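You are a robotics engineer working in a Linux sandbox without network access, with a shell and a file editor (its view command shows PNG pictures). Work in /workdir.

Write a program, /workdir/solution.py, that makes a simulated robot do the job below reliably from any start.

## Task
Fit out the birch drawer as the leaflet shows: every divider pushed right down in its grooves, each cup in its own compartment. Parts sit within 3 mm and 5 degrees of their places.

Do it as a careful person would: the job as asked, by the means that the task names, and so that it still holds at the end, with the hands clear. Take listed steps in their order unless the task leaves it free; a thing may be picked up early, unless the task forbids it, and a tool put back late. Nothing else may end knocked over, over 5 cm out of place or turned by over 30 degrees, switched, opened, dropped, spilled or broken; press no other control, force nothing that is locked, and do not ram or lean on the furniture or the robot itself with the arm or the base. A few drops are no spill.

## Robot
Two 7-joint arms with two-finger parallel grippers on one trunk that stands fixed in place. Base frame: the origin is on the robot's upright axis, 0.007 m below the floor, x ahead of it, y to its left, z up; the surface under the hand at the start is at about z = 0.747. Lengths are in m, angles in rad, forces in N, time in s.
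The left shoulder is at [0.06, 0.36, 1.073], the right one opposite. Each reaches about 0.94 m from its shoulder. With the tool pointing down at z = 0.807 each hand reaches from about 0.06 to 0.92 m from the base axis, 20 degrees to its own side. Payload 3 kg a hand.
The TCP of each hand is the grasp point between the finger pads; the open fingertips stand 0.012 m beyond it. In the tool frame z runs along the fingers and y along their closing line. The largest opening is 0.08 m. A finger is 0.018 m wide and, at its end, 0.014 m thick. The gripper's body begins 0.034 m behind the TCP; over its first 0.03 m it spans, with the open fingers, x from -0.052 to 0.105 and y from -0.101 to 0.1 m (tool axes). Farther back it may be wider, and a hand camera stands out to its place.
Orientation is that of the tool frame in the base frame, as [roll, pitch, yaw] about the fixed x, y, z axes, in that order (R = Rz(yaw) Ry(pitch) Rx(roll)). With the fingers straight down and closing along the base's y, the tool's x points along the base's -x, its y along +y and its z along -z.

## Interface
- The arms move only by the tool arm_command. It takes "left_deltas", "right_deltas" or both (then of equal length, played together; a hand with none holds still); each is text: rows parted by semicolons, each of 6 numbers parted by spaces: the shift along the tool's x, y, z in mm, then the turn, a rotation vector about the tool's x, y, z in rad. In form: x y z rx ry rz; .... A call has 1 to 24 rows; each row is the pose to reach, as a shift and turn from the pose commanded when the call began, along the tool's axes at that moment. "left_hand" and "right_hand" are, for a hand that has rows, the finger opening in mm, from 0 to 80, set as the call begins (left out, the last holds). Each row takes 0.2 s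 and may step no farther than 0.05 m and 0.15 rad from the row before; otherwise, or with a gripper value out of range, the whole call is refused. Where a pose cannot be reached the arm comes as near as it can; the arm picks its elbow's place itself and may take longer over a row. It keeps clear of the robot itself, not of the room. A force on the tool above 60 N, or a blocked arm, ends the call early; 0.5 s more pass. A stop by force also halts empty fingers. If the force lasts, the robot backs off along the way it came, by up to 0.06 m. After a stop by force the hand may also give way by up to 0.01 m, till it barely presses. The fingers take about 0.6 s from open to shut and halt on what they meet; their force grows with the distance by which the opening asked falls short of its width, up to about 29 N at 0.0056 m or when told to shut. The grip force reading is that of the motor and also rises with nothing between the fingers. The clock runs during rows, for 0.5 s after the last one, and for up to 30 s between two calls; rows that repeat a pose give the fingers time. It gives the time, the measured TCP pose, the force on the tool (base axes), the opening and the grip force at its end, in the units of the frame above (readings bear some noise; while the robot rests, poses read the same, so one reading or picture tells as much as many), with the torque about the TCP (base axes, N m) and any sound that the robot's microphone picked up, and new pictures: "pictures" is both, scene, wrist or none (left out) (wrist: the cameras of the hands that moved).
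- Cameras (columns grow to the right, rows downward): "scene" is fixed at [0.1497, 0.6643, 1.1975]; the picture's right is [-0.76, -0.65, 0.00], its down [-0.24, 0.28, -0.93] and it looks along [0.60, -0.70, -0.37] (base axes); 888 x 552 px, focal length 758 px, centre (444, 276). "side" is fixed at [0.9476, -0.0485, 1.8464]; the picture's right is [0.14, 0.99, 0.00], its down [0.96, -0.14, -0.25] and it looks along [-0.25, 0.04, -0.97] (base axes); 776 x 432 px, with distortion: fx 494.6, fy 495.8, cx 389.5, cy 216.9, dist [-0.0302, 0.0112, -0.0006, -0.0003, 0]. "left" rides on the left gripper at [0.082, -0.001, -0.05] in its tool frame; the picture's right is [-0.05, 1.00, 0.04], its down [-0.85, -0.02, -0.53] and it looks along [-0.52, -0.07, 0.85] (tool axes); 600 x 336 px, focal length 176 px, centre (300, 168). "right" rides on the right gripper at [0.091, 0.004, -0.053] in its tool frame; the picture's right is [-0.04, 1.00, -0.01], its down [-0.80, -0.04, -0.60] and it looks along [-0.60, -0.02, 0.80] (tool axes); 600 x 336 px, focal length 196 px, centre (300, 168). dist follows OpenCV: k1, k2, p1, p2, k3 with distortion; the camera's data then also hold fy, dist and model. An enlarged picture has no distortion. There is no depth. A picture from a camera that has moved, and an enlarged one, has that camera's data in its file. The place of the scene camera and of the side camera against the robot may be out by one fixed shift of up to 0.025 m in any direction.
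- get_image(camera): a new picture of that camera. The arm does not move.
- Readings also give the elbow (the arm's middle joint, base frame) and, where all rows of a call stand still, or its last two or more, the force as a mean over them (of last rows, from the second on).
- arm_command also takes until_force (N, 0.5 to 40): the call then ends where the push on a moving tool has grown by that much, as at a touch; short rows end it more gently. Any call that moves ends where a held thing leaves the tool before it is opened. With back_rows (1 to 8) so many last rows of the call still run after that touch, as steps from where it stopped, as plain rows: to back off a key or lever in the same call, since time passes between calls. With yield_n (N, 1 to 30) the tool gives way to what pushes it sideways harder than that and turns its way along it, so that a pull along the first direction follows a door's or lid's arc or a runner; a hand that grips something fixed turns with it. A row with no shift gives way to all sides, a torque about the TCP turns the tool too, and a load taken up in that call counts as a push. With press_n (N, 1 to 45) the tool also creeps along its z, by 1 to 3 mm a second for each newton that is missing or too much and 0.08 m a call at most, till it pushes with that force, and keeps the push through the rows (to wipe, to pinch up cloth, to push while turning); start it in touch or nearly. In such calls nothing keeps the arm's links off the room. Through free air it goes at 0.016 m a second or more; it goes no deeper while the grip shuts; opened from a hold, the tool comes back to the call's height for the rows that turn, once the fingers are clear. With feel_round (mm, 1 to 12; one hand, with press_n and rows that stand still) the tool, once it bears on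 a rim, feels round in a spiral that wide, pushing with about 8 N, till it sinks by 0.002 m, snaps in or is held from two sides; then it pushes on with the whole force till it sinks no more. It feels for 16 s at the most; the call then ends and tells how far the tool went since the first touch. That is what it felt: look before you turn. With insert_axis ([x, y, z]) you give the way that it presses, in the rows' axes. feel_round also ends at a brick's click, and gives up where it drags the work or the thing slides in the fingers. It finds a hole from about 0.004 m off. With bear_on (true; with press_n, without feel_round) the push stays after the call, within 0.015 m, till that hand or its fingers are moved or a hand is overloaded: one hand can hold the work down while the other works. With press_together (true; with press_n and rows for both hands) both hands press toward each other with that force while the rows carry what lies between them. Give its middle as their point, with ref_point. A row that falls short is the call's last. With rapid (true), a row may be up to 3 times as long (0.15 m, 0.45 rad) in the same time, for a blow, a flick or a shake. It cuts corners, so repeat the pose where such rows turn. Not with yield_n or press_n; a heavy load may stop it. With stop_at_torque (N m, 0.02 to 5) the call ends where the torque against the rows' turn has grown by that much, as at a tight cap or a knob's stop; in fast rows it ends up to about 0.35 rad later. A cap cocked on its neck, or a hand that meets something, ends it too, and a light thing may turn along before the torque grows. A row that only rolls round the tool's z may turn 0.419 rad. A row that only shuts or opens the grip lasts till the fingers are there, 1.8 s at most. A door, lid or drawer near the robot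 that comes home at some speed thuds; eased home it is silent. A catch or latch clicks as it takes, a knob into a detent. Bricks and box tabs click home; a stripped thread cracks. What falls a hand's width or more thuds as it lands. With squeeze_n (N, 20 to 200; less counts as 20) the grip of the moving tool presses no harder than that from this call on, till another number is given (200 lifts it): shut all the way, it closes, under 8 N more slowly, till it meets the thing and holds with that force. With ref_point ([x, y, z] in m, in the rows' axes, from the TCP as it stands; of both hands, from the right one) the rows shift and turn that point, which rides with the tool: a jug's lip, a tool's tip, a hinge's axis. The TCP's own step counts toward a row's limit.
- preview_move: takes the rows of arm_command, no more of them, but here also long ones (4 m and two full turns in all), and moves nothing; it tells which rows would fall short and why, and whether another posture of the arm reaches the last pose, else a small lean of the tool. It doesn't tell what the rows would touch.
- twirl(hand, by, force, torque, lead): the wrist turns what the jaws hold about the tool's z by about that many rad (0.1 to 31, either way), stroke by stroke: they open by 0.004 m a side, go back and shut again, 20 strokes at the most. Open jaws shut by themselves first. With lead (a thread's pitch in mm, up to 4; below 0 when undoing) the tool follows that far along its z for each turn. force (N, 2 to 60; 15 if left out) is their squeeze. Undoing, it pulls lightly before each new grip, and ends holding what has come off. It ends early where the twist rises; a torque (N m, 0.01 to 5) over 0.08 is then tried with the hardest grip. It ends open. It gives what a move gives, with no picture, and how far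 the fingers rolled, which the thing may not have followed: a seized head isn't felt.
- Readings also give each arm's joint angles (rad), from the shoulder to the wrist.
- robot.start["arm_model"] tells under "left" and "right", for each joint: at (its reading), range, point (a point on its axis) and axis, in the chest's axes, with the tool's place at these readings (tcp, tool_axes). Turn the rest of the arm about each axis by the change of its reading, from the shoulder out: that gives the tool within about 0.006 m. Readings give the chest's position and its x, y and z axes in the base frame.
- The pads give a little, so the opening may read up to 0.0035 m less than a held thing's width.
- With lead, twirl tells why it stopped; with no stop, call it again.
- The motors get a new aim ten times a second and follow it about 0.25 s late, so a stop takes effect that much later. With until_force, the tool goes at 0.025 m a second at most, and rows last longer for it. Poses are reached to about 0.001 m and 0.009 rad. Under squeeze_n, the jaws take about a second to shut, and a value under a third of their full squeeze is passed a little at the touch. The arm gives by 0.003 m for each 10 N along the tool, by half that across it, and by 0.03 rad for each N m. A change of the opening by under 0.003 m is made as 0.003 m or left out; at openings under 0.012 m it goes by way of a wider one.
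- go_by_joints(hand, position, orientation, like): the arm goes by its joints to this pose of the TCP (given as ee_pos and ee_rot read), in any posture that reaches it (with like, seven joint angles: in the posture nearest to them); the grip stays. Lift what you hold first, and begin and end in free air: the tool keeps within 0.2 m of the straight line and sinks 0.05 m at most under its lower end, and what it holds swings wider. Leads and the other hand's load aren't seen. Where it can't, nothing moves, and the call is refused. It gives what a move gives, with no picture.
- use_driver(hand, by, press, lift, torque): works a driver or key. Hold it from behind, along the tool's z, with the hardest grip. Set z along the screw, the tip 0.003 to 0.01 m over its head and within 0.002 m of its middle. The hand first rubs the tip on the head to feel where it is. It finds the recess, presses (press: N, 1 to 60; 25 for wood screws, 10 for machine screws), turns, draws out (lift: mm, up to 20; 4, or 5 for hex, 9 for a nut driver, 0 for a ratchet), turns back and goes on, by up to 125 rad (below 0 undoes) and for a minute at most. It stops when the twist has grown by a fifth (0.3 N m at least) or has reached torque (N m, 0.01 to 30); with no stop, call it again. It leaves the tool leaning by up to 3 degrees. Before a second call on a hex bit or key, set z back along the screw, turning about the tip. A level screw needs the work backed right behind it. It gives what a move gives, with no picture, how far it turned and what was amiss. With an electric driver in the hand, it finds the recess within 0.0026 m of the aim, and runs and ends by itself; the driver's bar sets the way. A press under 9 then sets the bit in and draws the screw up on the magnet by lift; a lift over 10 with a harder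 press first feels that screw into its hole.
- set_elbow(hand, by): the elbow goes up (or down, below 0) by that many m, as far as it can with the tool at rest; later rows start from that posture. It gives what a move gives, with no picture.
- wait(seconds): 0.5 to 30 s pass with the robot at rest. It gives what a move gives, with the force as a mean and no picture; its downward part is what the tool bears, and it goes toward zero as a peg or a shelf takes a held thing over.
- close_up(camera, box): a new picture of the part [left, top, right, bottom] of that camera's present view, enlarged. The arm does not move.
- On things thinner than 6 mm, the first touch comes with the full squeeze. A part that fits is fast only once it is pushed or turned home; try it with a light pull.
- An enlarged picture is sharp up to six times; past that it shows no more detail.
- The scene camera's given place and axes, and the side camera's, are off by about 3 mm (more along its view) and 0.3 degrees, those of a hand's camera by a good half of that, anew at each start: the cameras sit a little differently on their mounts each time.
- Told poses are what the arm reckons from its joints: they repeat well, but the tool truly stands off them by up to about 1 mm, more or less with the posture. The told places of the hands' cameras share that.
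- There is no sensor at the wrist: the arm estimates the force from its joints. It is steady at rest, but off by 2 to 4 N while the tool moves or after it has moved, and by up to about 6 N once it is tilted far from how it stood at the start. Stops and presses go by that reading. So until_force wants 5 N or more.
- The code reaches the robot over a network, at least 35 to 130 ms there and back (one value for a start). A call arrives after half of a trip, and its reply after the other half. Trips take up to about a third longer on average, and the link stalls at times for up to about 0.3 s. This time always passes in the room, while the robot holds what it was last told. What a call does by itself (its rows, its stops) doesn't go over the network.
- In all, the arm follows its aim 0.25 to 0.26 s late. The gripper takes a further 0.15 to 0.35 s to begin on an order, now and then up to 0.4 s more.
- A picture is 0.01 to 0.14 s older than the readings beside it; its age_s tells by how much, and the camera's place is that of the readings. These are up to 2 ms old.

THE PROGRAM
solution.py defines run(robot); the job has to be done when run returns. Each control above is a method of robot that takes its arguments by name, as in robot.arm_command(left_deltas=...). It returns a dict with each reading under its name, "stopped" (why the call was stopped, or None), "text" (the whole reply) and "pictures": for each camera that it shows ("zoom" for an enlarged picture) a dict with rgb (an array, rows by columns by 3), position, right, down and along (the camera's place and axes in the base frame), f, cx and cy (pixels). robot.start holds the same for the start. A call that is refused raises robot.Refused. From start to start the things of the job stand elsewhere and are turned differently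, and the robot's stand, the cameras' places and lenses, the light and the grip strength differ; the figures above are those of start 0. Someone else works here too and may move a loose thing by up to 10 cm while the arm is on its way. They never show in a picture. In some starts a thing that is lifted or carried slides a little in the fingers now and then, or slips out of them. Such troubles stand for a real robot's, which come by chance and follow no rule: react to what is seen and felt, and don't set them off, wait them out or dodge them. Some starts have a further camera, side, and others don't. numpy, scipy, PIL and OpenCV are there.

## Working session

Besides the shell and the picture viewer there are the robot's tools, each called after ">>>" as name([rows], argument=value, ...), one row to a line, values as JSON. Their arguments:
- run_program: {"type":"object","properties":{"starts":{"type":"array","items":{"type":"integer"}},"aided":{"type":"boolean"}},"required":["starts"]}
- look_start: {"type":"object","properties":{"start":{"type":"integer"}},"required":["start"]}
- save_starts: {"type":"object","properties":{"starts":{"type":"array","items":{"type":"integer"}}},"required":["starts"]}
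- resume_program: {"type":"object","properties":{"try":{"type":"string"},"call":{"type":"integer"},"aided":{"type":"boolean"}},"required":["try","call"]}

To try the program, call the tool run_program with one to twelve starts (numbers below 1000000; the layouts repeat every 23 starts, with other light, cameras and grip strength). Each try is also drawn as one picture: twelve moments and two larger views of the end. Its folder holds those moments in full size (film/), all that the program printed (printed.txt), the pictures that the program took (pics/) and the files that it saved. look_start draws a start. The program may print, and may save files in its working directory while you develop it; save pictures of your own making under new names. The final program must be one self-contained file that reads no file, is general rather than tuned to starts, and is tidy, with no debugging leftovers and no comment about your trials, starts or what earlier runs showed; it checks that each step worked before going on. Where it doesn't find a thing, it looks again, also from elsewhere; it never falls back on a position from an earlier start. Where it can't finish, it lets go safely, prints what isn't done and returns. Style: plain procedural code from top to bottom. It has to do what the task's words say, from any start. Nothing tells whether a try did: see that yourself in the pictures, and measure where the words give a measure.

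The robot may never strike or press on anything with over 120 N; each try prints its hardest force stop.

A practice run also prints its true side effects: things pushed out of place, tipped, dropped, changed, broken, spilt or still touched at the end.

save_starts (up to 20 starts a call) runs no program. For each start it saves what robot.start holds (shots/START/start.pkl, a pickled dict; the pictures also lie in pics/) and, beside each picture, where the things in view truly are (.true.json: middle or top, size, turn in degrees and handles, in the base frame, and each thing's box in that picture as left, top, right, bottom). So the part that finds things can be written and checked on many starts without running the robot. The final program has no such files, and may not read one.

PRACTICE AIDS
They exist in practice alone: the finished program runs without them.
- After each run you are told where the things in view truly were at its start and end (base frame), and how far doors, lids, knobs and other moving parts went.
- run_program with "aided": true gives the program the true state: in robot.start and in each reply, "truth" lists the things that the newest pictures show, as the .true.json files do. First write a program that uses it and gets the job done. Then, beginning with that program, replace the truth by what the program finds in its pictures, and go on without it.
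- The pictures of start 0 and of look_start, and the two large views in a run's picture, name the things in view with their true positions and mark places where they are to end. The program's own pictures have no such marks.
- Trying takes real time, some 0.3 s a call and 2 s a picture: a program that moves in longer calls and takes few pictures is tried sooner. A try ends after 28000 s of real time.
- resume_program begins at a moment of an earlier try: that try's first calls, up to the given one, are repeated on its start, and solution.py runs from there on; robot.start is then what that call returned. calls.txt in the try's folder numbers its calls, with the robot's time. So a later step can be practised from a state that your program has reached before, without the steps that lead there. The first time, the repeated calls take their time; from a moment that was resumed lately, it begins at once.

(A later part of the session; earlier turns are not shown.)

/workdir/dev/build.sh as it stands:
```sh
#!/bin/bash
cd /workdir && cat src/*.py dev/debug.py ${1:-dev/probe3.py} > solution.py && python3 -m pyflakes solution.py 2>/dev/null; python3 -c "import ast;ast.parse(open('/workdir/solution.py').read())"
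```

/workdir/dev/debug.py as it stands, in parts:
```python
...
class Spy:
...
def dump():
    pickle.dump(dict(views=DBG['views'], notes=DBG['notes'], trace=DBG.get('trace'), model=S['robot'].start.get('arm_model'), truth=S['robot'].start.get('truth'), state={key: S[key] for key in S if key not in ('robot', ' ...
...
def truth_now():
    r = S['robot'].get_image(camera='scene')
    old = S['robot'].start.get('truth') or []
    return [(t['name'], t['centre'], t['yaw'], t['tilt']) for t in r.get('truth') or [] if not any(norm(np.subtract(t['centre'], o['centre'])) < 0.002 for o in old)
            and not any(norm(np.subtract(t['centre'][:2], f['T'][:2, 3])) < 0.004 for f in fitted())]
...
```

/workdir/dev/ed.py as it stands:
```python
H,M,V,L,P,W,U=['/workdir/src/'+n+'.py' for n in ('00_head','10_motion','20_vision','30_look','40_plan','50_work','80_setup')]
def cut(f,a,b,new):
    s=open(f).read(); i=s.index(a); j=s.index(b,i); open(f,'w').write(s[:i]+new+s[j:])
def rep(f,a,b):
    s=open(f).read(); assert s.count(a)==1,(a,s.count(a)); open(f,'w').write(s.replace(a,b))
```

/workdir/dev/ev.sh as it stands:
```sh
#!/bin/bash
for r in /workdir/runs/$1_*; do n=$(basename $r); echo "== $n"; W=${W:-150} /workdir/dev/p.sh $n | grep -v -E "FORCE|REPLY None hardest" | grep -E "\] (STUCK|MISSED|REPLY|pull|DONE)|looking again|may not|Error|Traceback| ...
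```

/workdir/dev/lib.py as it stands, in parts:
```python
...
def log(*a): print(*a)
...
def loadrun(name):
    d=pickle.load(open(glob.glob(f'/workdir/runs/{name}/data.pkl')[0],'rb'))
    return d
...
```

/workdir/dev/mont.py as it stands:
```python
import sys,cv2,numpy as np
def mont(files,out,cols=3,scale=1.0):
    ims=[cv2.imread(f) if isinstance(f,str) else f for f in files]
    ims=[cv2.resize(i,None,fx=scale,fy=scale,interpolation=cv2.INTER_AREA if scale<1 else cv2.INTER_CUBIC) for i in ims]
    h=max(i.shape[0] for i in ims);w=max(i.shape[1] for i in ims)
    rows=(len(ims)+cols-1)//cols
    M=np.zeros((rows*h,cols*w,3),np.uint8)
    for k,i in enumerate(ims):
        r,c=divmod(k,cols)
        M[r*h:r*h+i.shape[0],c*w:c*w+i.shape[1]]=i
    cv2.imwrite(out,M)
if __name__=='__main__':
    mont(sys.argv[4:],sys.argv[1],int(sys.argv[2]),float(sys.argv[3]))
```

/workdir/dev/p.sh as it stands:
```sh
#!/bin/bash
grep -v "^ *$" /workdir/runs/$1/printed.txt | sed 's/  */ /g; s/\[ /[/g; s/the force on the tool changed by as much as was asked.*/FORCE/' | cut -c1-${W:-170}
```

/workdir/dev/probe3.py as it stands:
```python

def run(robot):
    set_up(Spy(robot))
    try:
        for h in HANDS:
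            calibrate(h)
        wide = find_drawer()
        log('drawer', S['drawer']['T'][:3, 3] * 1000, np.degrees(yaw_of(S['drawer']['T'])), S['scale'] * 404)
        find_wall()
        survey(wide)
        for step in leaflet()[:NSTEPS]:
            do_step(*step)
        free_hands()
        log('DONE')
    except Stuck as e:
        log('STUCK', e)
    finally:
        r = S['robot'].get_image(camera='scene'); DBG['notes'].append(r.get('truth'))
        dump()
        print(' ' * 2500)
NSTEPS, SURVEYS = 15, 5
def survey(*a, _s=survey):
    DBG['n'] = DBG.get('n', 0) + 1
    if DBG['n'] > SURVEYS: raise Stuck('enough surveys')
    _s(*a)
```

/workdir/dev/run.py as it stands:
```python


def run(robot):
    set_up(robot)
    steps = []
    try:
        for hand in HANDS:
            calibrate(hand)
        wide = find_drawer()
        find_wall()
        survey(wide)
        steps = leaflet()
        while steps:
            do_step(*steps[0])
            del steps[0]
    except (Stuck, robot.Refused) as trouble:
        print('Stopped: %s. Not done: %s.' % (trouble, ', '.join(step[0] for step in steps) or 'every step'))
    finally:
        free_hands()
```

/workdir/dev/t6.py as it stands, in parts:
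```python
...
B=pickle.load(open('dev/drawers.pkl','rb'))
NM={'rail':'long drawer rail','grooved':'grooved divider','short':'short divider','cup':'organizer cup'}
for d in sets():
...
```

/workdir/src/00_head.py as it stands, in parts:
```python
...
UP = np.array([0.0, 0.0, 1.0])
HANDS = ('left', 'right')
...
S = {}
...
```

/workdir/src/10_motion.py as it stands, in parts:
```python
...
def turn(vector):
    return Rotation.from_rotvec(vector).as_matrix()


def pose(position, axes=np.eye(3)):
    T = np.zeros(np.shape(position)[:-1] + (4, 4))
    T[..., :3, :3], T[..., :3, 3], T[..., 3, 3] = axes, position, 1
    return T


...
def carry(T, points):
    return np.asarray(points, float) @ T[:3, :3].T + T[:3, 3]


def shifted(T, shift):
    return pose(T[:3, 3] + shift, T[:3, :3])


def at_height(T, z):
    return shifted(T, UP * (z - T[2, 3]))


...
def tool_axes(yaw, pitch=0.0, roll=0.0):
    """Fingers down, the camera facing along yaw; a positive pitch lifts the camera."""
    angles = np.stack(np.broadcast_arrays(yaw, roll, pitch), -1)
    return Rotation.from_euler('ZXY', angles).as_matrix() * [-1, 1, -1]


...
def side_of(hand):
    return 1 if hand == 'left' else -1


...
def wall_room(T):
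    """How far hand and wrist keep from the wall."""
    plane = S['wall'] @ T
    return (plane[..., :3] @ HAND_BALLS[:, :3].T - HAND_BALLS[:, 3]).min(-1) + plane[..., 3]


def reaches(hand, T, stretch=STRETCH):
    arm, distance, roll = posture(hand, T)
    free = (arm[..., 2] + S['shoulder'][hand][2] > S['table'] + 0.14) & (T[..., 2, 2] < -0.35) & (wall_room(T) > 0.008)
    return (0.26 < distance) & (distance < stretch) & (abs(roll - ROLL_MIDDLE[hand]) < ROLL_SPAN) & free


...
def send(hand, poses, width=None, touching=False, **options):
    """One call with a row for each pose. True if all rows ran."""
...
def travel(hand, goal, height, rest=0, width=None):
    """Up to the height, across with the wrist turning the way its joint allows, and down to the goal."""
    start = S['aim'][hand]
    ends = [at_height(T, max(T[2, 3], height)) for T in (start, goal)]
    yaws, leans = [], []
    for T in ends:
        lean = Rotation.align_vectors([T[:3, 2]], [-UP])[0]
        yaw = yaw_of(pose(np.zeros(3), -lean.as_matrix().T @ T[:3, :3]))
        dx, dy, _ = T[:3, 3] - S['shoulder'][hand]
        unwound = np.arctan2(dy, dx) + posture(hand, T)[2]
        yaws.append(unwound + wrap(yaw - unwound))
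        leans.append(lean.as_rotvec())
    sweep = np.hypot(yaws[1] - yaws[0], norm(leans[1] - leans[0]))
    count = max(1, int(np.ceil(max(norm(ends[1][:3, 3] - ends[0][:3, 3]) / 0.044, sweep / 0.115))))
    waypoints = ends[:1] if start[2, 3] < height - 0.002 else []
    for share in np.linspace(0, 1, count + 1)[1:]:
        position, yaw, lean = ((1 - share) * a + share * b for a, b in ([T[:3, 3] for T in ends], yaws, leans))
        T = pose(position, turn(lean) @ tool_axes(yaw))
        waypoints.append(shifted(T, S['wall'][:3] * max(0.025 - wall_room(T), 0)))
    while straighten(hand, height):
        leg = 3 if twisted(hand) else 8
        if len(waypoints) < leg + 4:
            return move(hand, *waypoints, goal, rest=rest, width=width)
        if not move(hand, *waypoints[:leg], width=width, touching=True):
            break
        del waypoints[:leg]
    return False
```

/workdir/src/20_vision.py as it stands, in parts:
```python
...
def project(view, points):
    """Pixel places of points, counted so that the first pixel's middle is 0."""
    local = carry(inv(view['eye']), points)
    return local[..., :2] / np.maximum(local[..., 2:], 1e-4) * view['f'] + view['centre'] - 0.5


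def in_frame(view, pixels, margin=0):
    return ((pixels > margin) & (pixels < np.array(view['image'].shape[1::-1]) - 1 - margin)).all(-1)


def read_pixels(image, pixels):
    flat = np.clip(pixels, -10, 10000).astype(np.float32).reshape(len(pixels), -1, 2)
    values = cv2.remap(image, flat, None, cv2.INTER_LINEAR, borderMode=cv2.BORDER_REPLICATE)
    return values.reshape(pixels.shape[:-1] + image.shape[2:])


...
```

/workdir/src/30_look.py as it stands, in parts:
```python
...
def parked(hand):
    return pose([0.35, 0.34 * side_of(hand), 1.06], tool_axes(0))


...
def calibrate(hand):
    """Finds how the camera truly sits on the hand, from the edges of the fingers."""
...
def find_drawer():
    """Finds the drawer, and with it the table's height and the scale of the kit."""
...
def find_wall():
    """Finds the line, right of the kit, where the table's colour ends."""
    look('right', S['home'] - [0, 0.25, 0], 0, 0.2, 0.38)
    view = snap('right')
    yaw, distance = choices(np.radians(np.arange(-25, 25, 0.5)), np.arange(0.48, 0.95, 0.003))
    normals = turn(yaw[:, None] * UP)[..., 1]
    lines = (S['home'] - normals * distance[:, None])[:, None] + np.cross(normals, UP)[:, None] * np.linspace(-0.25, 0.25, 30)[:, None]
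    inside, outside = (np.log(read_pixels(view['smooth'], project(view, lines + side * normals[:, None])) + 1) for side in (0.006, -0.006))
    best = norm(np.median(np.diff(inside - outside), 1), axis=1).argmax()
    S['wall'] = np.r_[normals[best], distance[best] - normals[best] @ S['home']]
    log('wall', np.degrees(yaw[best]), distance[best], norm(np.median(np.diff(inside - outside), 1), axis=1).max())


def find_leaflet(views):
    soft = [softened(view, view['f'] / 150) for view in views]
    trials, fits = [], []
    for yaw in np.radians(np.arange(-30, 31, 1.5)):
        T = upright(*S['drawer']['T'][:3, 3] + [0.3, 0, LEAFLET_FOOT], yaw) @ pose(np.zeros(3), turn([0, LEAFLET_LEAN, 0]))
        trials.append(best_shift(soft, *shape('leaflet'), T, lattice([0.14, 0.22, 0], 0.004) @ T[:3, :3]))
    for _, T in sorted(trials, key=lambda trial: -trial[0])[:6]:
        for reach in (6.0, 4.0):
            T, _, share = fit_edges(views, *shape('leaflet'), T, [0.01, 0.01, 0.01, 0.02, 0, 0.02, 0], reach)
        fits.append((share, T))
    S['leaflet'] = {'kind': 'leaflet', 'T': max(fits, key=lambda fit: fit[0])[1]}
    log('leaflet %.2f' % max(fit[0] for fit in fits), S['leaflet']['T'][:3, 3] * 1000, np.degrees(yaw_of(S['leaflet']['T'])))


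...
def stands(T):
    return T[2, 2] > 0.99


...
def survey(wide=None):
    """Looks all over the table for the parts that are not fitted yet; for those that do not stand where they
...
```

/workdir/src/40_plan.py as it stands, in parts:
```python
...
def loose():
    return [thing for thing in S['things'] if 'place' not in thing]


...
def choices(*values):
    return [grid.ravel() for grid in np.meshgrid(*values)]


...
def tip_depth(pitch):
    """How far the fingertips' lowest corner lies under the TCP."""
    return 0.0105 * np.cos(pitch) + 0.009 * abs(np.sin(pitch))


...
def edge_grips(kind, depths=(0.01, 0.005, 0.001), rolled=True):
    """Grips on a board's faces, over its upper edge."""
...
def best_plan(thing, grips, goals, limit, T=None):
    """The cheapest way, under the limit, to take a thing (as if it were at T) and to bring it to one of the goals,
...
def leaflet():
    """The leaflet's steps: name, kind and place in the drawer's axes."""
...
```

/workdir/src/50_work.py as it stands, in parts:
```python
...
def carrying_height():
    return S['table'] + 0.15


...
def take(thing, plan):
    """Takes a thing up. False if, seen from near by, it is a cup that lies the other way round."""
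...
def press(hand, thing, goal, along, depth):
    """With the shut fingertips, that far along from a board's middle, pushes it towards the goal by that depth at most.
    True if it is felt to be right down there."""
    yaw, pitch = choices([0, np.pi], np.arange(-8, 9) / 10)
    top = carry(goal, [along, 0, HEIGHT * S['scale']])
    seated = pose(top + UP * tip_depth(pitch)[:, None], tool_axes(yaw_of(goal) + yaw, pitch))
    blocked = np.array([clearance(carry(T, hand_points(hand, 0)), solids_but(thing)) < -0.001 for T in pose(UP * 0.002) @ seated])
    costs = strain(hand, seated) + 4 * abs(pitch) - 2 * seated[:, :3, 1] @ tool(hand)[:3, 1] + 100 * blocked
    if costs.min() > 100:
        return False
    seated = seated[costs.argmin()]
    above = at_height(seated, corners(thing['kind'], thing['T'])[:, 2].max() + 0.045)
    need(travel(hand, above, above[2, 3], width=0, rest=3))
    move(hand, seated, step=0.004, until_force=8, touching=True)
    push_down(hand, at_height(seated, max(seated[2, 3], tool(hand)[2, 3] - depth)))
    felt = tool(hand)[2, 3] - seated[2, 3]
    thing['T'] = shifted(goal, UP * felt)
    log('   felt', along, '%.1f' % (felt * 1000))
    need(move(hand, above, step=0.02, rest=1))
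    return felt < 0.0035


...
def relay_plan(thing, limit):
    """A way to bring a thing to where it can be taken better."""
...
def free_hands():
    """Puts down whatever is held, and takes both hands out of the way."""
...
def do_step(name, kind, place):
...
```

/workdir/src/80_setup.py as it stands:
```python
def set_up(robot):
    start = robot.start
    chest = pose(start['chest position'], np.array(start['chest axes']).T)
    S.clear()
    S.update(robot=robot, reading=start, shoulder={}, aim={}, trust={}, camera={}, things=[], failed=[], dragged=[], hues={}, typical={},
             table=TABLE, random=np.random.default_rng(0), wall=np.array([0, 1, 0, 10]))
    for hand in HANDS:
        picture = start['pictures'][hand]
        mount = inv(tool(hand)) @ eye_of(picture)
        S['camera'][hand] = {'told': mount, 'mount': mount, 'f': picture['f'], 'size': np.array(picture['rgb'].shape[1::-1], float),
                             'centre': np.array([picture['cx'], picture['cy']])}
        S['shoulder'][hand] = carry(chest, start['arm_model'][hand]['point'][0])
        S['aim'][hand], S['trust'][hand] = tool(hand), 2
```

View /workdir/dev/a.png

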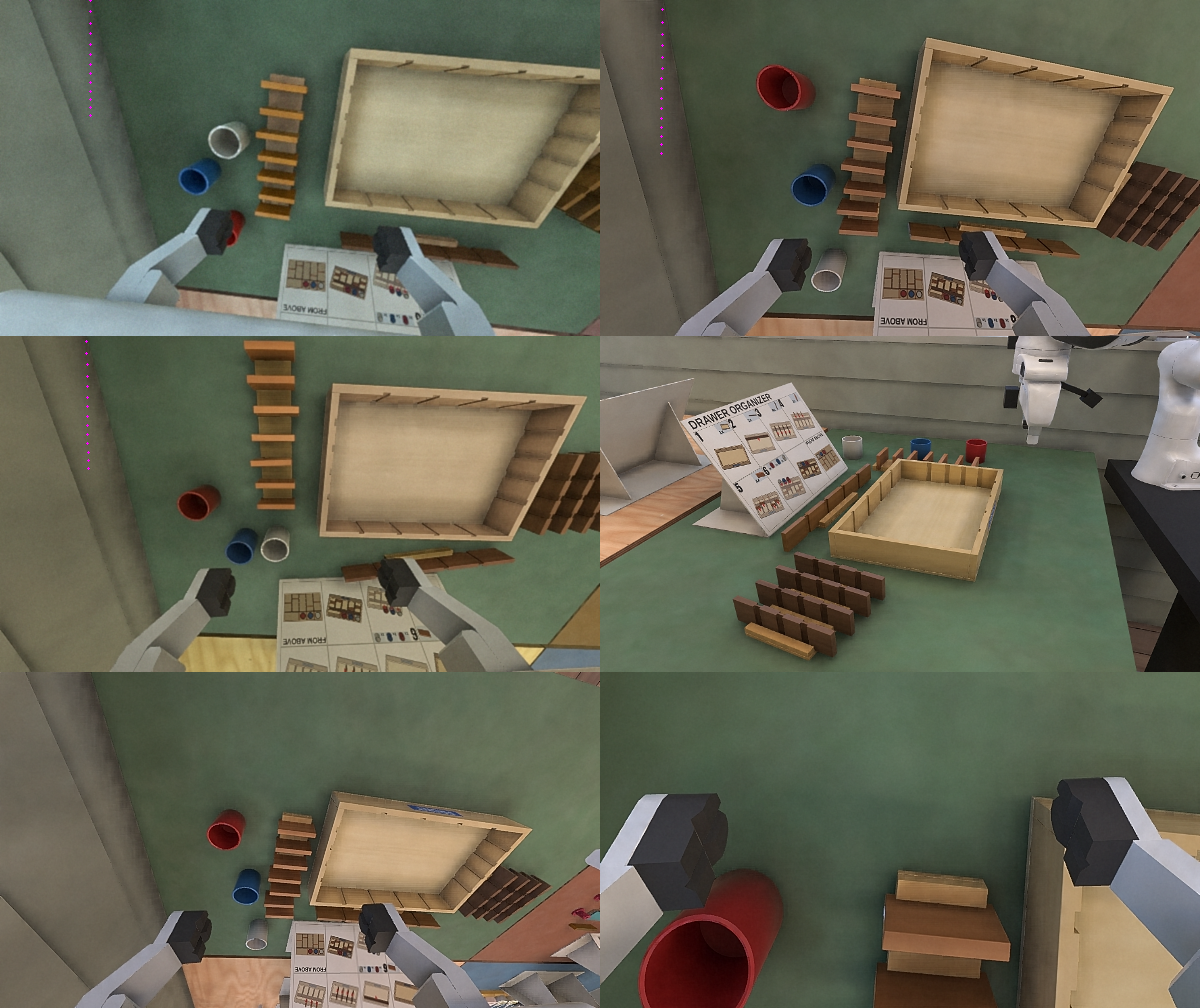

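```bash
cd /workdir; cat > /tmp/e.py <<'E'
exec(open('/workdir/dev/ed.py').read())
cut(L,"    look('right', S['home'] - [0, 0.25, 0], 0, 0.2, 0.38)","def find_leaflet",'''    look('right', S['home'] - [0.1, 0.25, 0], 0, 0.2, 0.38)
    view = snap('right')
    yaw, distance = choices(np.radians(np.arange(-25, 25, 0.5)), np.arange(0.48, 0.95, 0.003))
    normals = turn(yaw[:, None] * UP)[..., 1]
    lines = (S['home'] - normals * distance[:, None])[:, None] + np.cross(normals, UP)[:, None] * np.linspace(-0.25, 0.25, 30)[:, None]
    inside, outside = (project(view, lines + side * normals[:, None]) for side in (0.006, -0.006))
    steps = np.diff(np.log((read_pixels(view['smooth'], inside) + 1) / (read_pixels(view['smooth'], outside) + 1)))
    scores = norm((np.clip(steps, -0.2, 0.2) * in_frame(view, outside)[..., None]).mean(1), axis=1)
    best = scores.argmax()
    S['wall'] = np.r_[normals[best], distance[best] - normals[best] @ S['home']]
    log('wall %.1f %.3f %.2f %.2f' % (np.degrees(yaw[best]), distance[best], scores.max(), scores[abs(distance - distance[best]) > 0.04].max()))


''')
E
python3 /tmp/e.py; cat > /tmp/a.py <<'E'
exec(open('/workdir/dev/lib.py').read())
np.set_printoptions(precision=2)
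def look(*a): pass
for n in sorted(glob.glob('/workdir/runs/04[67]*')):
    d=loadrun(n.split('/')[-1]); view=V([v for v in d['views'] if v['by']=='find_wall'][0])
    def snap(h): return view
    print(n[-3:],end=' '); find_wall(); w=S['wall']; best={}
    for c,name,kw,r,st in d['trace']:
        if 'right_deltas' in kw:
            k=[s for s in st if s not in('send','move','travel','straighten','look')][-1]; best[k]=min(best.get(k,(9,)),(w@np.r_[r['right_elbow'],1],c,r['right_joint angles'][:3]))
    print('    shoulder %.3f'%(w@[.06,-.36,0,1]),'untw',sum(name=='go_by_joints' for _,name,*_ in d['trace']),['%s %.3f #%d %s'%(k,*v) for k,v in sorted(best.items(),key=lambda x:x[1])[:3]])
E
python3 /tmp/a.py; grep -h untwist runs/047*/printed.txt | head -5 | sed 's/  */ /g'
```

```text
189 wall -11.0 0.573 0.15 0.04
    shoulder 0.203 untw 0 ['park 0.144 #14 [0.115, -0.85, -0.045]', 'look_down 0.162 #453 [-0.466, 0.55, 0.281]', 'take 0.215 #85 [-0.442, -0.079, 0.307]']
184 wall -3.5 0.645 0.21 0.04Traceback (most recent call last):
  File "/tmp/a.py", line 10, in <module>
    k=[s for s in st if s not in('send','move','travel','straighten','look')][-1]; best[k]=min(best.get(k,(9,)),(w@np.r_[r['right_elbow'],1],c,r['right_joint angles'][:3]))
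      ~~~~~~~~~~~~~~~~~~~~~~~~~~~~~~~~~~~~~~~~~~~~~~~~~~~~~~~~~~~~~~~~~~~~~~~^^^^
IndexError: list index out of range
```

```bash
cd /workdir; sed -i "s/k=\[s for s in st if/k=[s for s in ['?']+st if/" /tmp/a.py; python3 /tmp/a.py | tail -16; grep -h untwist runs/04*/printed.txt | head -5 | sed 's/  */ /g'
```

```text
184 wall -3.5 0.645 0.21 0.04
    shoulder 0.234 untw 0 ['park 0.123 #762 [0.407, -0.887, -0.314]', 'look_down 0.190 #217 [-0.429, 0.466, 0.41]', 'take 0.205 #749 [-0.194, 1.087, 0.157]']
186 wall -0.5 0.636 0.15 0.05
    shoulder 0.306 untw 0 ['park 0.235 #376 [0.288, -0.862, -0.201]', 'watch 0.272 #198 [0.286, -0.319, -0.349]', 'look_down 0.279 #431 [-0.075, 0.82, -0.086]']
190 wall -3.5 0.633 0.21 0.08
    shoulder 0.217 untw 0 ['park 0.148 #457 [0.246, -0.855, -0.164]', 'watch 0.191 #189 [0.257, -0.309, -0.248]', 'take 0.194 #218 [0.274, -0.307, -0.222]']
191 wall -5.0 0.612 0.18 0.04
    shoulder 0.193 untw 0 ['park 0.173 #14 [0.035, -0.85, 0.033]', 'take 0.176 #662 [-0.188, 0.756, 0.138]', 'set_fingers 0.177 #665 [-0.175, 0.888, 0.12]']
192 wall -8.5 0.612 0.19 0.03
    shoulder 0.170 untw 0 ['park -0.043 #489 [0.747, -1.023, -0.607]', 'watch 0.149 #206 [0.206, -0.281, -0.229]', 'take 0.177 #286 [0.23, -0.112, -0.136]']
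193 wall -1.0 0.624 0.27 0.05
    shoulder 0.308 untw 0 ['park 0.216 #518 [0.361, -0.883, -0.272]', 'take 0.276 #562 [-0.127, 1.297, 0.042]', 'set_fingers 0.277 #561 [-0.124, 1.377, 0.038]']
194 wall -8.0 0.615 0.17 0.06
    shoulder 0.197 untw 0 ['park 0.097 #632 [0.312, -0.869, -0.227]', 'watch 0.171 #278 [0.227, -0.295, -0.265]', 'look_down 0.187 #194 [-0.255, 0.34, 0.14]']
195 wall -4.5 0.621 0.17 0.03
    shoulder 0.185 untw 0 ['park 0.098 #764 [0.304, -0.867, -0.22]', 'set_down 0.104 #63 [-0.841, 0.541, 1.105]', 'watch 0.167 #295 [0.319, -0.211, -0.298]']
[401] untwist right [-1. -0.3 1.29 2.91 0.92 0.07 -0.56] [-0.78 -0.24 0.87 2.98 0.1 -0. 0.04] [ 0.46 -0.65 0. 3.73 1.86 1.72]
[564] untwist left [ 1.12 -0.04 -0.8 2.35 -0.07 0.68 0.29] [ 0.73 -0.03 -0.41 2.35 -0.05 0.68 0.28] [-0.59 -0.95 -0.14 0.62 0.76 4.76]
[786] untwist left [ 0.05 0.06 0.78 2.49 -0.62 0.27 0.86] [ 0.75 0.04 0.08 2.5 -0.51 0.25 0.78] [-0.47 0.38 0.11 -0.1 3.6 1.84]
[122] untwist right [-0.67 -0.19 1.28 2.54 -0.54 0.27 0.44] [ 0.35 -0.05 0.24 2.5 -0.88 0.38 0.68] [ 0.14 0.03 -0.03 1.16 -0.47 -3.09]
[376] untwist right [-1.95 0.38 2.06 2.48 0.52 1. -3.56] [ 1.01 -0.28 -0.91 2.46 0.63 1.06 -3.64] [ 0.38 -0.81 0.08 -1.96 2.62 5.47]
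```

```bash
cd /workdir; cat > /tmp/e.py <<'E'
exec(open('/workdir/dev/ed.py').read())
rep(L,'''    return pose([0.35, 0.34 * side_of(hand), 1.06], tool_axes(0))
''','''    """Beside the drawer, and far enough out for the elbow to stay over the shoulder."""
    return off_wall(pose([0.46, side_of(hand) * max(side_of(hand) * S['home'][1] + 0.43, 0.34), 0.98], tool_axes(0)), 0.06)
''')
rep(M,'''def reaches(hand''','''def off_wall(T, room):
    return shifted(T, S['wall'][:3] * max(room - wall_room(T), 0))


def reaches(hand''')
rep(M,'''        T = pose(position, turn(lean) @ tool_axes(yaw))
        waypoints.append(shifted(T, S['wall'][:3] * max(0.025 - wall_room(T), 0)))
''','''        waypoints.append(off_wall(pose(position, turn(lean) @ tool_axes(yaw)), 0.025))
''')
rep(U,"wall=np.array([0, 1, 0, 10]))","home=np.zeros(3), wall=np.array([0, 1, 0, 10]))")
rep(W,"seated = pose(top + UP * tip_depth(pitch)[:, None],","seated = pose(top + UP * (tip_depth(pitch)[:, None] + 0.0018),")
rep(W,"for T in pose(UP * 0.002) @ seated])","for T in seated])")
rep(W,"return felt < 0.0035","return felt < 0.0017")
E
python3 /tmp/e.py
cat > dev/probe12.py <<'E'

def run(robot):
    set_up(Spy(robot))
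    rng = np.random.default_rng(int(robot.start['pictures']['left']['rgb'].sum()))
    try:
        for h in HANDS: calibrate(h)
        wide = find_drawer(); find_wall(); survey(wide)
        n = rng.choice([5, 5, 8])
        for step in leaflet()[:n]: do_step(*step)
        for k in rng.permutation(np.arange(n, 12))[:5]:
            name, kind, place = leaflet()[k]
            thing = min((t for t in loose() if t['kind'] == 'short'), key=lambda t: t['T'][0, 3])
            plan = best_plan(thing, edge_grips(kind), [S['drawer']['T'] @ place], 8)
            if not plan: continue
            try: take(thing, plan)
            except Setback: S['things'] = [t for t in S['things'] if t is not thing]; continue
            h = plan['hand']; goal = at_height(plan['goal'] @ plan['hold'], carrying_height()); start = at_height(S['aim'][h], carrying_height())
            way = (start - goal)[:3, 3]; L = norm(way); inside = [s for s in np.arange(0, L, 0.005) if abs(carry(inv(S['drawer']['T']), goal[:3, 3] + way / L * s)[1]) < 0.18]
            at = shifted(goal, way / L * rng.choice(inside)); at[:3, :3] = turn(UP * rng.normal(0, 0.4)) @ at[:3, :3]
            travel(h, shifted(at, way / L * 0.06), carrying_height())
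            send(h, [shifted(at, way / L * s) for s in (0.04, 0.01, -0.02, -0.04)], width=0.03)
            S['things'] = [t for t in S['things'] if t is not thing]
        log('DROP short', truth_now())
        free_hands(); survey()
        for t in loose():
            if t['kind'] == 'short' and not stands(t['T']):
                D = inv(S['drawer']['T']) @ t['T']; log('LIES', carry(D, UP * 0.0225) * 1000, D[:3, 0], D[:3, 1], bool(relay_plan(t, 14)))
        log('DONE')
    except Stuck as e:
        log('STUCK', e)
    finally:
        dump()
        print(' ' * 2500)
E
dev/build.sh dev/probe12.py
```

```text
(no output)
```

>>> run_program(starts=[207,208,209,210,211], aided=true)

```text
start 207: the program ran to its end; ended at 812 s after 427 calls; force stops 0; side effects: none; picture: runs/048_start207/film.png
truly, at the start (base frame, m): birch drawer middle [0.682, 0.013, 0.775], turned -88.0 degrees; long drawer rail middle [0.849, 0.002, 0.773], turned 94.0 degrees; grooved divider middle [0.73, 0.385, 0.773], turned -169.0 degrees; grooved divider middle [0.737, 0.344, 0.773], turned -169.0 degrees; grooved divider middle [0.745, 0.303, 0.773], turned -169.0 degrees; grooved divider middle [0.753, 0.262, 0.773], turned -169.0 degrees; short divider middle [0.554, -0.254, 0.773], turned -101.0 degrees; short divider middle [0.592, -0.262, 0.773], turned -101.0 degrees; short divider middle [0.63, -0.269, 0.773], turned -101.0 degrees; short divider middle [0.668, -0.276, 0.773], turned -101.0 degrees; short divider middle [0.706, -0.284, 0.773], turned -101.0 degrees; short divider middle [0.745, -0.291, 0.773], turned -101.0 degrees; short divider middle [0.783, -0.299, 0.773], turned -101.0 degrees; white organizer cup middle [0.654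, -0.386, 0.776], turned -106.0 degrees; blue organizer cup middle [0.944, -0.442, 0.776], turned -52.0 degrees; red organizer cup middle [0.798, -0.437, 0.776], turned -105.0 degrees
truly, at the end (base frame, m): birch drawer middle [0.682, 0.012, 0.775], turned -88.0 degrees; long drawer rail middle [0.726, 0.013, 0.773], turned 92.0 degrees; grooved divider middle [0.644, 0.119, 0.773], turned -178.0 degrees; grooved divider middle [0.646, 0.047, 0.773], turned -178.0 degrees; grooved divider middle [0.649, -0.025, 0.773], turned -178.0 degrees; grooved divider middle [0.651, -0.098, 0.773], turned -178.0 degrees; short divider middle [0.759, 0.123, 0.773], turned 2.0 degrees; short divider middle [0.761, 0.05, 0.773], turned 2.0 degrees; short divider middle [0.763, -0.021, 0.773], turned -178.0 degrees; short divider middle [0.62, -0.211, 0.76], turned 92.0 degrees; short divider middle [0.627, 0.011, 0.757], turned 163.0 degrees; short divider middle [0.7, -0.219, 0.752], turned 1.0 degrees; short divider middle [0.706, 0.022, 0.786], turned 35.0 degrees; white organizer cup middle [0.654, -0.386, 0.776], turned -106.0 degrees; blue organizer cup middle [0.944, -0.442, 0.776], turned -52.0 degrees; red organizer cup middle [0.798, -0.437, 0.776], turned -105.0 degrees

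start 208: the program ran to its end; ended at 751 s after 393 calls; force stops 0; side effects: none; picture: runs/048_start208/film.png
truly, at the start (base frame, m): birch drawer middle [0.692, -0.081, 0.772], turned -101.0 degrees; long drawer rail middle [0.9, -0.135, 0.77], turned 90.0 degrees; grooved divider middle [0.757, 0.333, 0.77], turned 165.0 degrees; grooved divider middle [0.745, 0.286, 0.77], turned 165.0 degrees; grooved divider middle [0.732, 0.239, 0.77], turned 165.0 degrees; grooved divider middle [0.719, 0.193, 0.77], turned 165.0 degrees; short divider middle [0.538, -0.353, 0.77], turned -100.0 degrees; short divider middle [0.585, -0.344, 0.77], turned -101.0 degrees; short divider middle [0.63, -0.353, 0.77], turned -101.0 degrees; short divider middle [0.674, -0.362, 0.77], turned -101.0 degrees; short divider middle [0.718, -0.371, 0.77], turned -101.0 degrees; short divider middle [0.759, -0.392, 0.77], turned -101.0 degrees; short divider middle [0.807, -0.388, 0.77], turned -101.0 degrees; white organizer cup middle [0.885, -0.509, 0.773], turned -124.0 degrees; blue organizer cup middle [0.756, -0.498, 0.773], turned -47.0 degrees; red organizer cup middle [0.639, -0.481, 0.773], turned -141.0 degrees
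truly, at the end (base frame, m): birch drawer middle [0.692, -0.075, 0.772], turned -101.0 degrees; long drawer rail middle [0.741, -0.085, 0.77], turned 79.0 degrees; grooved divider middle [0.627, -0.191, 0.77], turned 169.0 degrees; grooved divider middle [0.641, -0.108, 0.77], turned 169.0 degrees; grooved divider middle [0.658, -0.025, 0.77], turned 169.0 degrees; grooved divider middle [0.675, 0.057, 0.77], turned 169.0 degrees; short divider middle [0.6, -0.232, 0.751], turned -11.0 degrees; short divider middle [0.639, -0.204, 0.794], turned 79.0 degrees; short divider middle [0.659, -0.075, 0.791], turned 79.0 degrees; short divider middle [0.744, -0.223, 0.785], turned -127.0 degrees; short divider middle [0.77, -0.156, 0.77], turned 169.0 degrees; short divider middle [0.76, -0.392, 0.77], turned -101.0 degrees; short divider middle [0.807, -0.388, 0.77], turned -101.0 degrees; white organizer cup middle [0.885, -0.509, 0.773], turned -124.0 degrees; blue organizer cup middle [0.756, -0.498, 0.773], turned -47.0 degrees; red organizer cup middle [0.639, -0.481, 0.773], turned -141.0 degrees

start 209: the program ran to its end; ended at 745 s after 415 calls; force stops 0; side effects: none; picture: runs/048_start209/film.png
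truly, at the start (base frame, m): birch drawer middle [0.63, -0.035, 0.775], turned -91.0 degrees; long drawer rail middle [0.873, 0.006, 0.773], turned 88.0 degrees; grooved divider middle [0.705, 0.36, 0.773], turned 155.0 degrees; grooved divider middle [0.686, 0.319, 0.773], turned 155.0 degrees; grooved divider middle [0.668, 0.278, 0.773], turned -25.0 degrees; grooved divider middle [0.649, 0.237, 0.773], turned -25.0 degrees; short divider middle [0.551, -0.33, 0.773], turned -94.0 degrees; short divider middle [0.593, -0.333, 0.773], turned -94.0 degrees; short divider middle [0.634, -0.34, 0.773], turned -94.0 degrees; short divider middle [0.677, -0.338, 0.773], turned -94.0 degrees; short divider middle [0.719, -0.34, 0.773], turned -94.0 degrees; short divider middle [0.761, -0.337, 0.773], turned -94.0 degrees; short divider middle [0.803, -0.346, 0.773], turned -94.0 degrees; white organizer cup middle [0.648, -0.429, 0.775], turned -104.0 degrees; blue organizer cup middle [0.731, -0.498, 0.775], turned 107.0 degrees; red organizer cup middle [0.862, -0.449, 0.775], turned -101.0 degrees
truly, at the end (base frame, m): birch drawer middle [0.623, -0.033, 0.775], turned -91.0 degrees; long drawer rail middle [0.67, -0.033, 0.773], turned 89.0 degrees; grooved divider middle [0.582, -0.149, 0.773], turned 179.0 degrees; grooved divider middle [0.584, -0.071, 0.773], turned 179.0 degrees; grooved divider middle [0.586, 0.007, 0.773], turned -1.0 degrees; grooved divider middle [0.588, 0.085, 0.773], turned -1.0 degrees; short divider middle [0.598, -0.189, 0.772], turned -91.0 degrees; short divider middle [0.554, -0.175, 0.772], turned -1.0 degrees; short divider middle [0.624, -0.118, 0.755], turned -1.0 degrees; short divider middle [0.702, -0.129,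 0.755], turned 92.0 degrees; short divider middle [0.599, -0.181, 0.816], turned -62.0 degrees; short divider middle [0.761, -0.337, 0.773], turned -94.0 degrees; short divider middle [0.803, -0.346, 0.773], turned -94.0 degrees; white organizer cup middle [0.648, -0.429, 0.775], turned -104.0 degrees; blue organizer cup middle [0.731, -0.498, 0.775], turned 107.0 degrees; red organizer cup middle [0.862, -0.449, 0.775], turned -101.0 degrees

start 210: the program ran to its end; ended at 573 s after 317 calls; force stops 0; side effects: none; picture: runs/048_start210/film.png
truly, at the start (base frame, m): birch drawer middle [0.667, -0.055, 0.765], turned 89.0 degrees; long drawer rail middle [0.86, 0.047, 0.763], turned 93.0 degrees; grooved divider middle [0.653, 0.315, 0.763], turned 178.0 degrees; grooved divider middle [0.652, 0.272, 0.763], turned 178.0 degrees; grooved divider middle [0.65, 0.228, 0.763], turned 178.0 degrees; grooved divider middle [0.649, 0.185, 0.763], turned 178.0 degrees; short divider middle [0.531, -0.316, 0.763], turned -92.0 degrees; short divider middle [0.573, -0.31, 0.763], turned -92.0 degrees; short divider middle [0.614, -0.303, 0.763], turned -92.0 degrees; short divider middle [0.654, -0.313, 0.763], turned -92.0 degrees; short divider middle [0.694, -0.315, 0.763], turned -92.0 degrees; short divider middle [0.735, -0.322, 0.763], turned -91.0 degrees; short divider middle [0.775, -0.318, 0.763], turned -92.0 degrees; white organizer cup middle [0.765, -0.447, 0.766], turned -123.0 degrees; blue organizer cup middle [0.891, -0.329, 0.766], turned 24.0 degrees; red organizer cup middle [0.604, -0.437, 0.766], turned -91.0 degrees
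truly, at the end (base frame, m): birch drawer middle [0.667, -0.054, 0.765], turned 89.0 degrees; long drawer rail middle [0.622, -0.053, 0.763], turned 89.0 degrees; grooved divider middle [0.708, 0.058, 0.763], turned 179.0 degrees; grooved divider middle [0.706, -0.017, 0.763], turned 179.0 degrees; grooved divider middle [0.705, -0.093, 0.763], turned 179.0 degrees; grooved divider middle [0.703, -0.168, 0.763], turned -1.0 degrees; short divider middle [0.578, -0.09, 0.763], turned 96.0 degrees; short divider middle [0.665, -0.052, 0.746], turned 179.0 degrees; short divider middle [0.571, -0.219, 0.777], turned 75.0 degrees; short divider middle [0.576, -0.191, 0.777], turned 71.0 degrees; short divider middle [0.678, -0.206, 0.746], turned 161.0 degrees; short divider middle [0.735, -0.322, 0.763], turned -91.0 degrees; short divider middle [0.775, -0.318, 0.763], turned -92.0 degrees; white organizer cup middle [0.765, -0.447, 0.766], turned -123.0 degrees; blue organizer cup middle [0.891, -0.329, 0.766], turned 24.0 degrees; red organizer cup middle [0.604, -0.437, 0.766], turned -91.0 degrees

start 211: the program ran to its end; ended at 624 s after 333 calls; force stops 0; side effects: none; picture: runs/048_start211/film.png
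truly, at the start (base frame, m): birch drawer middle [0.668, -0.221, 0.768], turned -94.0 degrees; long drawer rail middle [0.856, -0.26, 0.766], turned 81.0 degrees; grooved divider middle [0.848, 0.181, 0.766], turned 154.0 degrees; grooved divider middle [0.829, 0.14, 0.766], turned 154.0 degrees; grooved divider middle [0.816, 0.097, 0.766], turned 155.0 degrees; grooved divider middle [0.79, 0.059, 0.766], turned 154.0 degrees; short divider middle [0.536, -0.476, 0.766], turned -104.0 degrees; short divider middle [0.578, -0.479, 0.766], turned -103.0 degrees; short divider middle [0.617, -0.497, 0.766], turned -104.0 degrees; short divider middle [0.658, -0.507, 0.766], turned -104.0 degrees; short divider middle [0.698, -0.518, 0.766], turned -104.0 degrees; short divider middle [0.739, -0.528, 0.766], turned -104.0 degrees; short divider middle [0.779, -0.541, 0.766], turned -106.0 degrees; white organizer cup middle [0.842, -0.6, 0.769], turned -78.0 degrees; blue organizer cup middle [0.646, -0.656, 0.769], turned -162.0 degrees; red organizer cup middle [0.516, -0.569, 0.769], turned -23.0 degrees
truly, at the end (base frame, m): birch drawer middle [0.663, -0.221, 0.768], turned -95.0 degrees; long drawer rail middle [0.71, -0.224, 0.766], turned 85.0 degrees; grooved divider middle [0.616, -0.334, 0.766], turned -4.0 degrees; grooved divider middle [0.622, -0.257, 0.766], turned 176.0 degrees; grooved divider middle [0.626, -0.179, 0.766], turned 175.0 degrees; grooved divider middle [0.634, -0.101, 0.766], turned 176.0 degrees; short divider middle [0.6, -0.232, 0.766], turned 7.0 degrees; short divider middle [0.581, -0.365, 0.749], turned -8.0 degrees; short divider middle [0.593, -0.368, 0.759], turned -16.0 degrees; short divider middle [0.605, -0.148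, 0.749], turned 173.0 degrees; short divider middle [0.646, -0.378, 0.78], turned -160.0 degrees; short divider middle [0.739, -0.528, 0.766], turned -104.0 degrees; short divider middle [0.779, -0.541, 0.766], turned -106.0 degrees; white organizer cup middle [0.842, -0.6, 0.769], turned -78.0 degrees; blue organizer cup middle [0.646, -0.656, 0.769], turned -162.0 degrees; red organizer cup middle [0.516, -0.569, 0.769], turned -23.0 degrees
```

```bash
cd /workdir; dev/ev.sh 048; for r in runs/048*; do echo $r; W=600 dev/p.sh $(basename $r) | grep -E "wall|DROP|LIES" | sed -E "s/\('birch drawer'[^)]*\),? ?//; s/'short divider', //g"; W=600 dev/p.sh $(basename $r) | sed -n '/DROP/,$p' | grep "found short" | awk '{printf "%s(%s %s) ", $4, $(NF-1), $NF}'; echo; done
```

```text
== 048_start207
[427] DONE
== 048_start208
[82] pull 0.08
[393] DONE
== 048_start209
[62] REPLY stopped in row 4 (right hand): the held thing left the tool;  stopped in row 4 (right hand): the 
rail: the arm could not go on; looking again.
[415] DONE
== 048_start210
[317] DONE
== 048_start211
[333] DONE
runs/048_start207
[13] wall -3.0 0.642 0.18 0.05
[360] DROP short [([0.62, -0.211, 0.76], 92.0, 92), ([0.627, 0.011, 0.757], 163.0, 90), ([0.7, -0.219, 0.752], 1.0, 90), ([0.706, 0.022, 0.786], 35.0, 90)]
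[427] LIES [9.7 -229.87 4.8 ] [-1. 0.02 -0. ] [-0. -0. 1.] False
[427] LIES [-68.57 -220.19 12.38] [-0. 0.97 -0.24] [0.03 0.24 0.97] True
[427] LIES [-54.48 2.51 9.61] [-0.94 0.33 -0.01] [0. 0.03 1. ] False
[427] LIES [23.94 10.06 39.54] [0. -0. 1.] [1. 0.04 -0. ] False
0.52([-0.76 20.53]) 0.44([20.59 -0.11]) 0.31([5.63 19.58]) 0.26([-1.71 21.19]) 
runs/048_start208
[13] wall -13.0 0.606 0.17 0.04
[322] DROP short [([0.6, -0.232, 0.751], -11.0, 90), ([0.639, -0.204, 0.794], 79.0, 90), ([0.659, -0.075, 0.791], 79.0, 124), ([0.744, -0.223, 0.785], -127.0, 90), ([0.77, -0.156, 0.77], 169.0, 90)]
[393] LIES [92.39 -61.48 31.05] [0.86 0. -0.51] [0.51 -0.01 0.86] True
[393] LIES [-58.24 -173.73 11.41] [-1. -0.02 0.02] [0.02 -0.01 1. ] False
[393] LIES [79.07 -133.91 46.24] [-0. 0. -1.] [0.29 0.96 0. ] True
[393] LIES [-32.23 -6.93 51.62] [0.01 -0.56 0.83] [1. 0.01 -0. ] True
0.38([0.06 1.15]) 0.34(1.2 ]) 0.45([-5.03 -23.51]) 0.42([3.41 24.93]) 0.40([20.73 -10.66]) 0.30([3.43 19.73]) 
runs/048_start209
[13] wall -1.0 0.636 0.26 0.05
[347] DROP short [([0.598, -0.189, 0.772], -91.0, 90), ([0.554, -0.175, 0.772], -1.0, 118), ([0.624, -0.118, 0.755], -1.0, 90), ([0.702, -0.129, 0.755], 92.0, 90), ([0.599, -0.181, 0.816], -62.0, 5)]
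[415] LIES [80.83 -93.86 11.23] [-0.07 1. 0. ] [-0.01 -0. 1. ] False
[415] LIES [2.19 -85.18 10.87] [1. 0. -0.] [0. -0.02 1. ] False
[415] LIES [-65.46 -144.84 26.51] [0.98 0. 0.2 ] [-0.11 0.85 0.51] False
0.38([1.23 -0.04]) 0.31([1.16 -0.42]) 0.47(0.4 ]) 0.31([0.48 -22.69]) 0.22([-4.03 -11.01]) 
runs/048_start210
[13] wall -5.5 0.594 0.24 0.04
[247] DROP short [([0.578, -0.09, 0.763], 96.0, 180), ([0.665, -0.052, 0.746], 179.0, 90), ([0.571, -0.218, 0.777], -105.0, 90), ([0.576, -0.191, 0.777], 71.0, 90), ([0.678, -0.206, 0.746], 161.0, 90)]
[317] LIES [2.29 -2.6 10.86] [1. 0. -0.02] [0.02 -0.03 1. ] False
[317] LIES [88.69 139.08 42.2 ] [0. -0. 1.] [0.2 -0.98 -0. ] True
[317] LIES [-14.57 152.45 11.6 ] [-0.95 0.31 -0.01] [-0.01 0.01 1. ] False
0.32([-1.27 -0.31]) 0.29([-1.42 0.02]) 0.39([-0.46 21.58]) 0.34([-22.52 -4.24]) 0.33([-0.21 -0.47]) 0.30([-8.73 -20.77]) 
runs/048_start211
[13] wall -14.5 0.615 0.19 0.05
[260] DROP short [([0.6, -0.232, 0.766], 7.0, 162), ([0.581, -0.365, 0.749], -8.0, 90), ([0.593, -0.368, 0.759], -16.0, 90), ([0.605, -0.148, 0.749], 173.0, 90), ([0.646, -0.378, 0.78], 175.0, 90)]
[333] LIES [-57.38 -152.77 21.12] [0.98 -0.21 0. ] [-0. -0. 1.] False
[333] LIES [-61.63 -16.04 28.81] [0.98 0.19 -0. ] [-0.18 0.94 0.3 ] False
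[333] LIES [-62.91 67.75 10.12] [-1. 0.04 0. ] [0. -0.01 1. ] False
0.37([0.22 1.04]) 0.37([-0.06 0.51]) 0.44([-6.68 -20.88]) 0.44([0.95 -6.54]) 0.39([2.41 22.77]) 
```

```bash
cd /workdir; ls; wc -l src/*.py dev/run.py; cat dev/final.sh; cat dev/build.sh
```

```text
dev
old
pics
runs
shots
solution.py
src
start0
   65 src/00_head.py
  205 src/10_motion.py
  321 src/20_vision.py
  440 src/30_look.py
  215 src/40_plan.py
  531 src/50_work.py
   15 src/80_setup.py
   19 dev/run.py
 1811 total
#!/bin/bash
# the finished program: no logs
cd /workdir && cat src/*.py dev/run.py | grep -v '^ *log(' > solution.py; python3 -c "import ast;ast.parse(open('/workdir/solution.py').read())"; wc -l solution.py
#!/bin/bash
cd /workdir && cat src/*.py dev/debug.py ${1:-dev/probe3.py} > solution.py && python3 -m pyflakes solution.py 2>/dev/null; python3 -c "import ast;ast.parse(open('/workdir/solution.py').read())"
```

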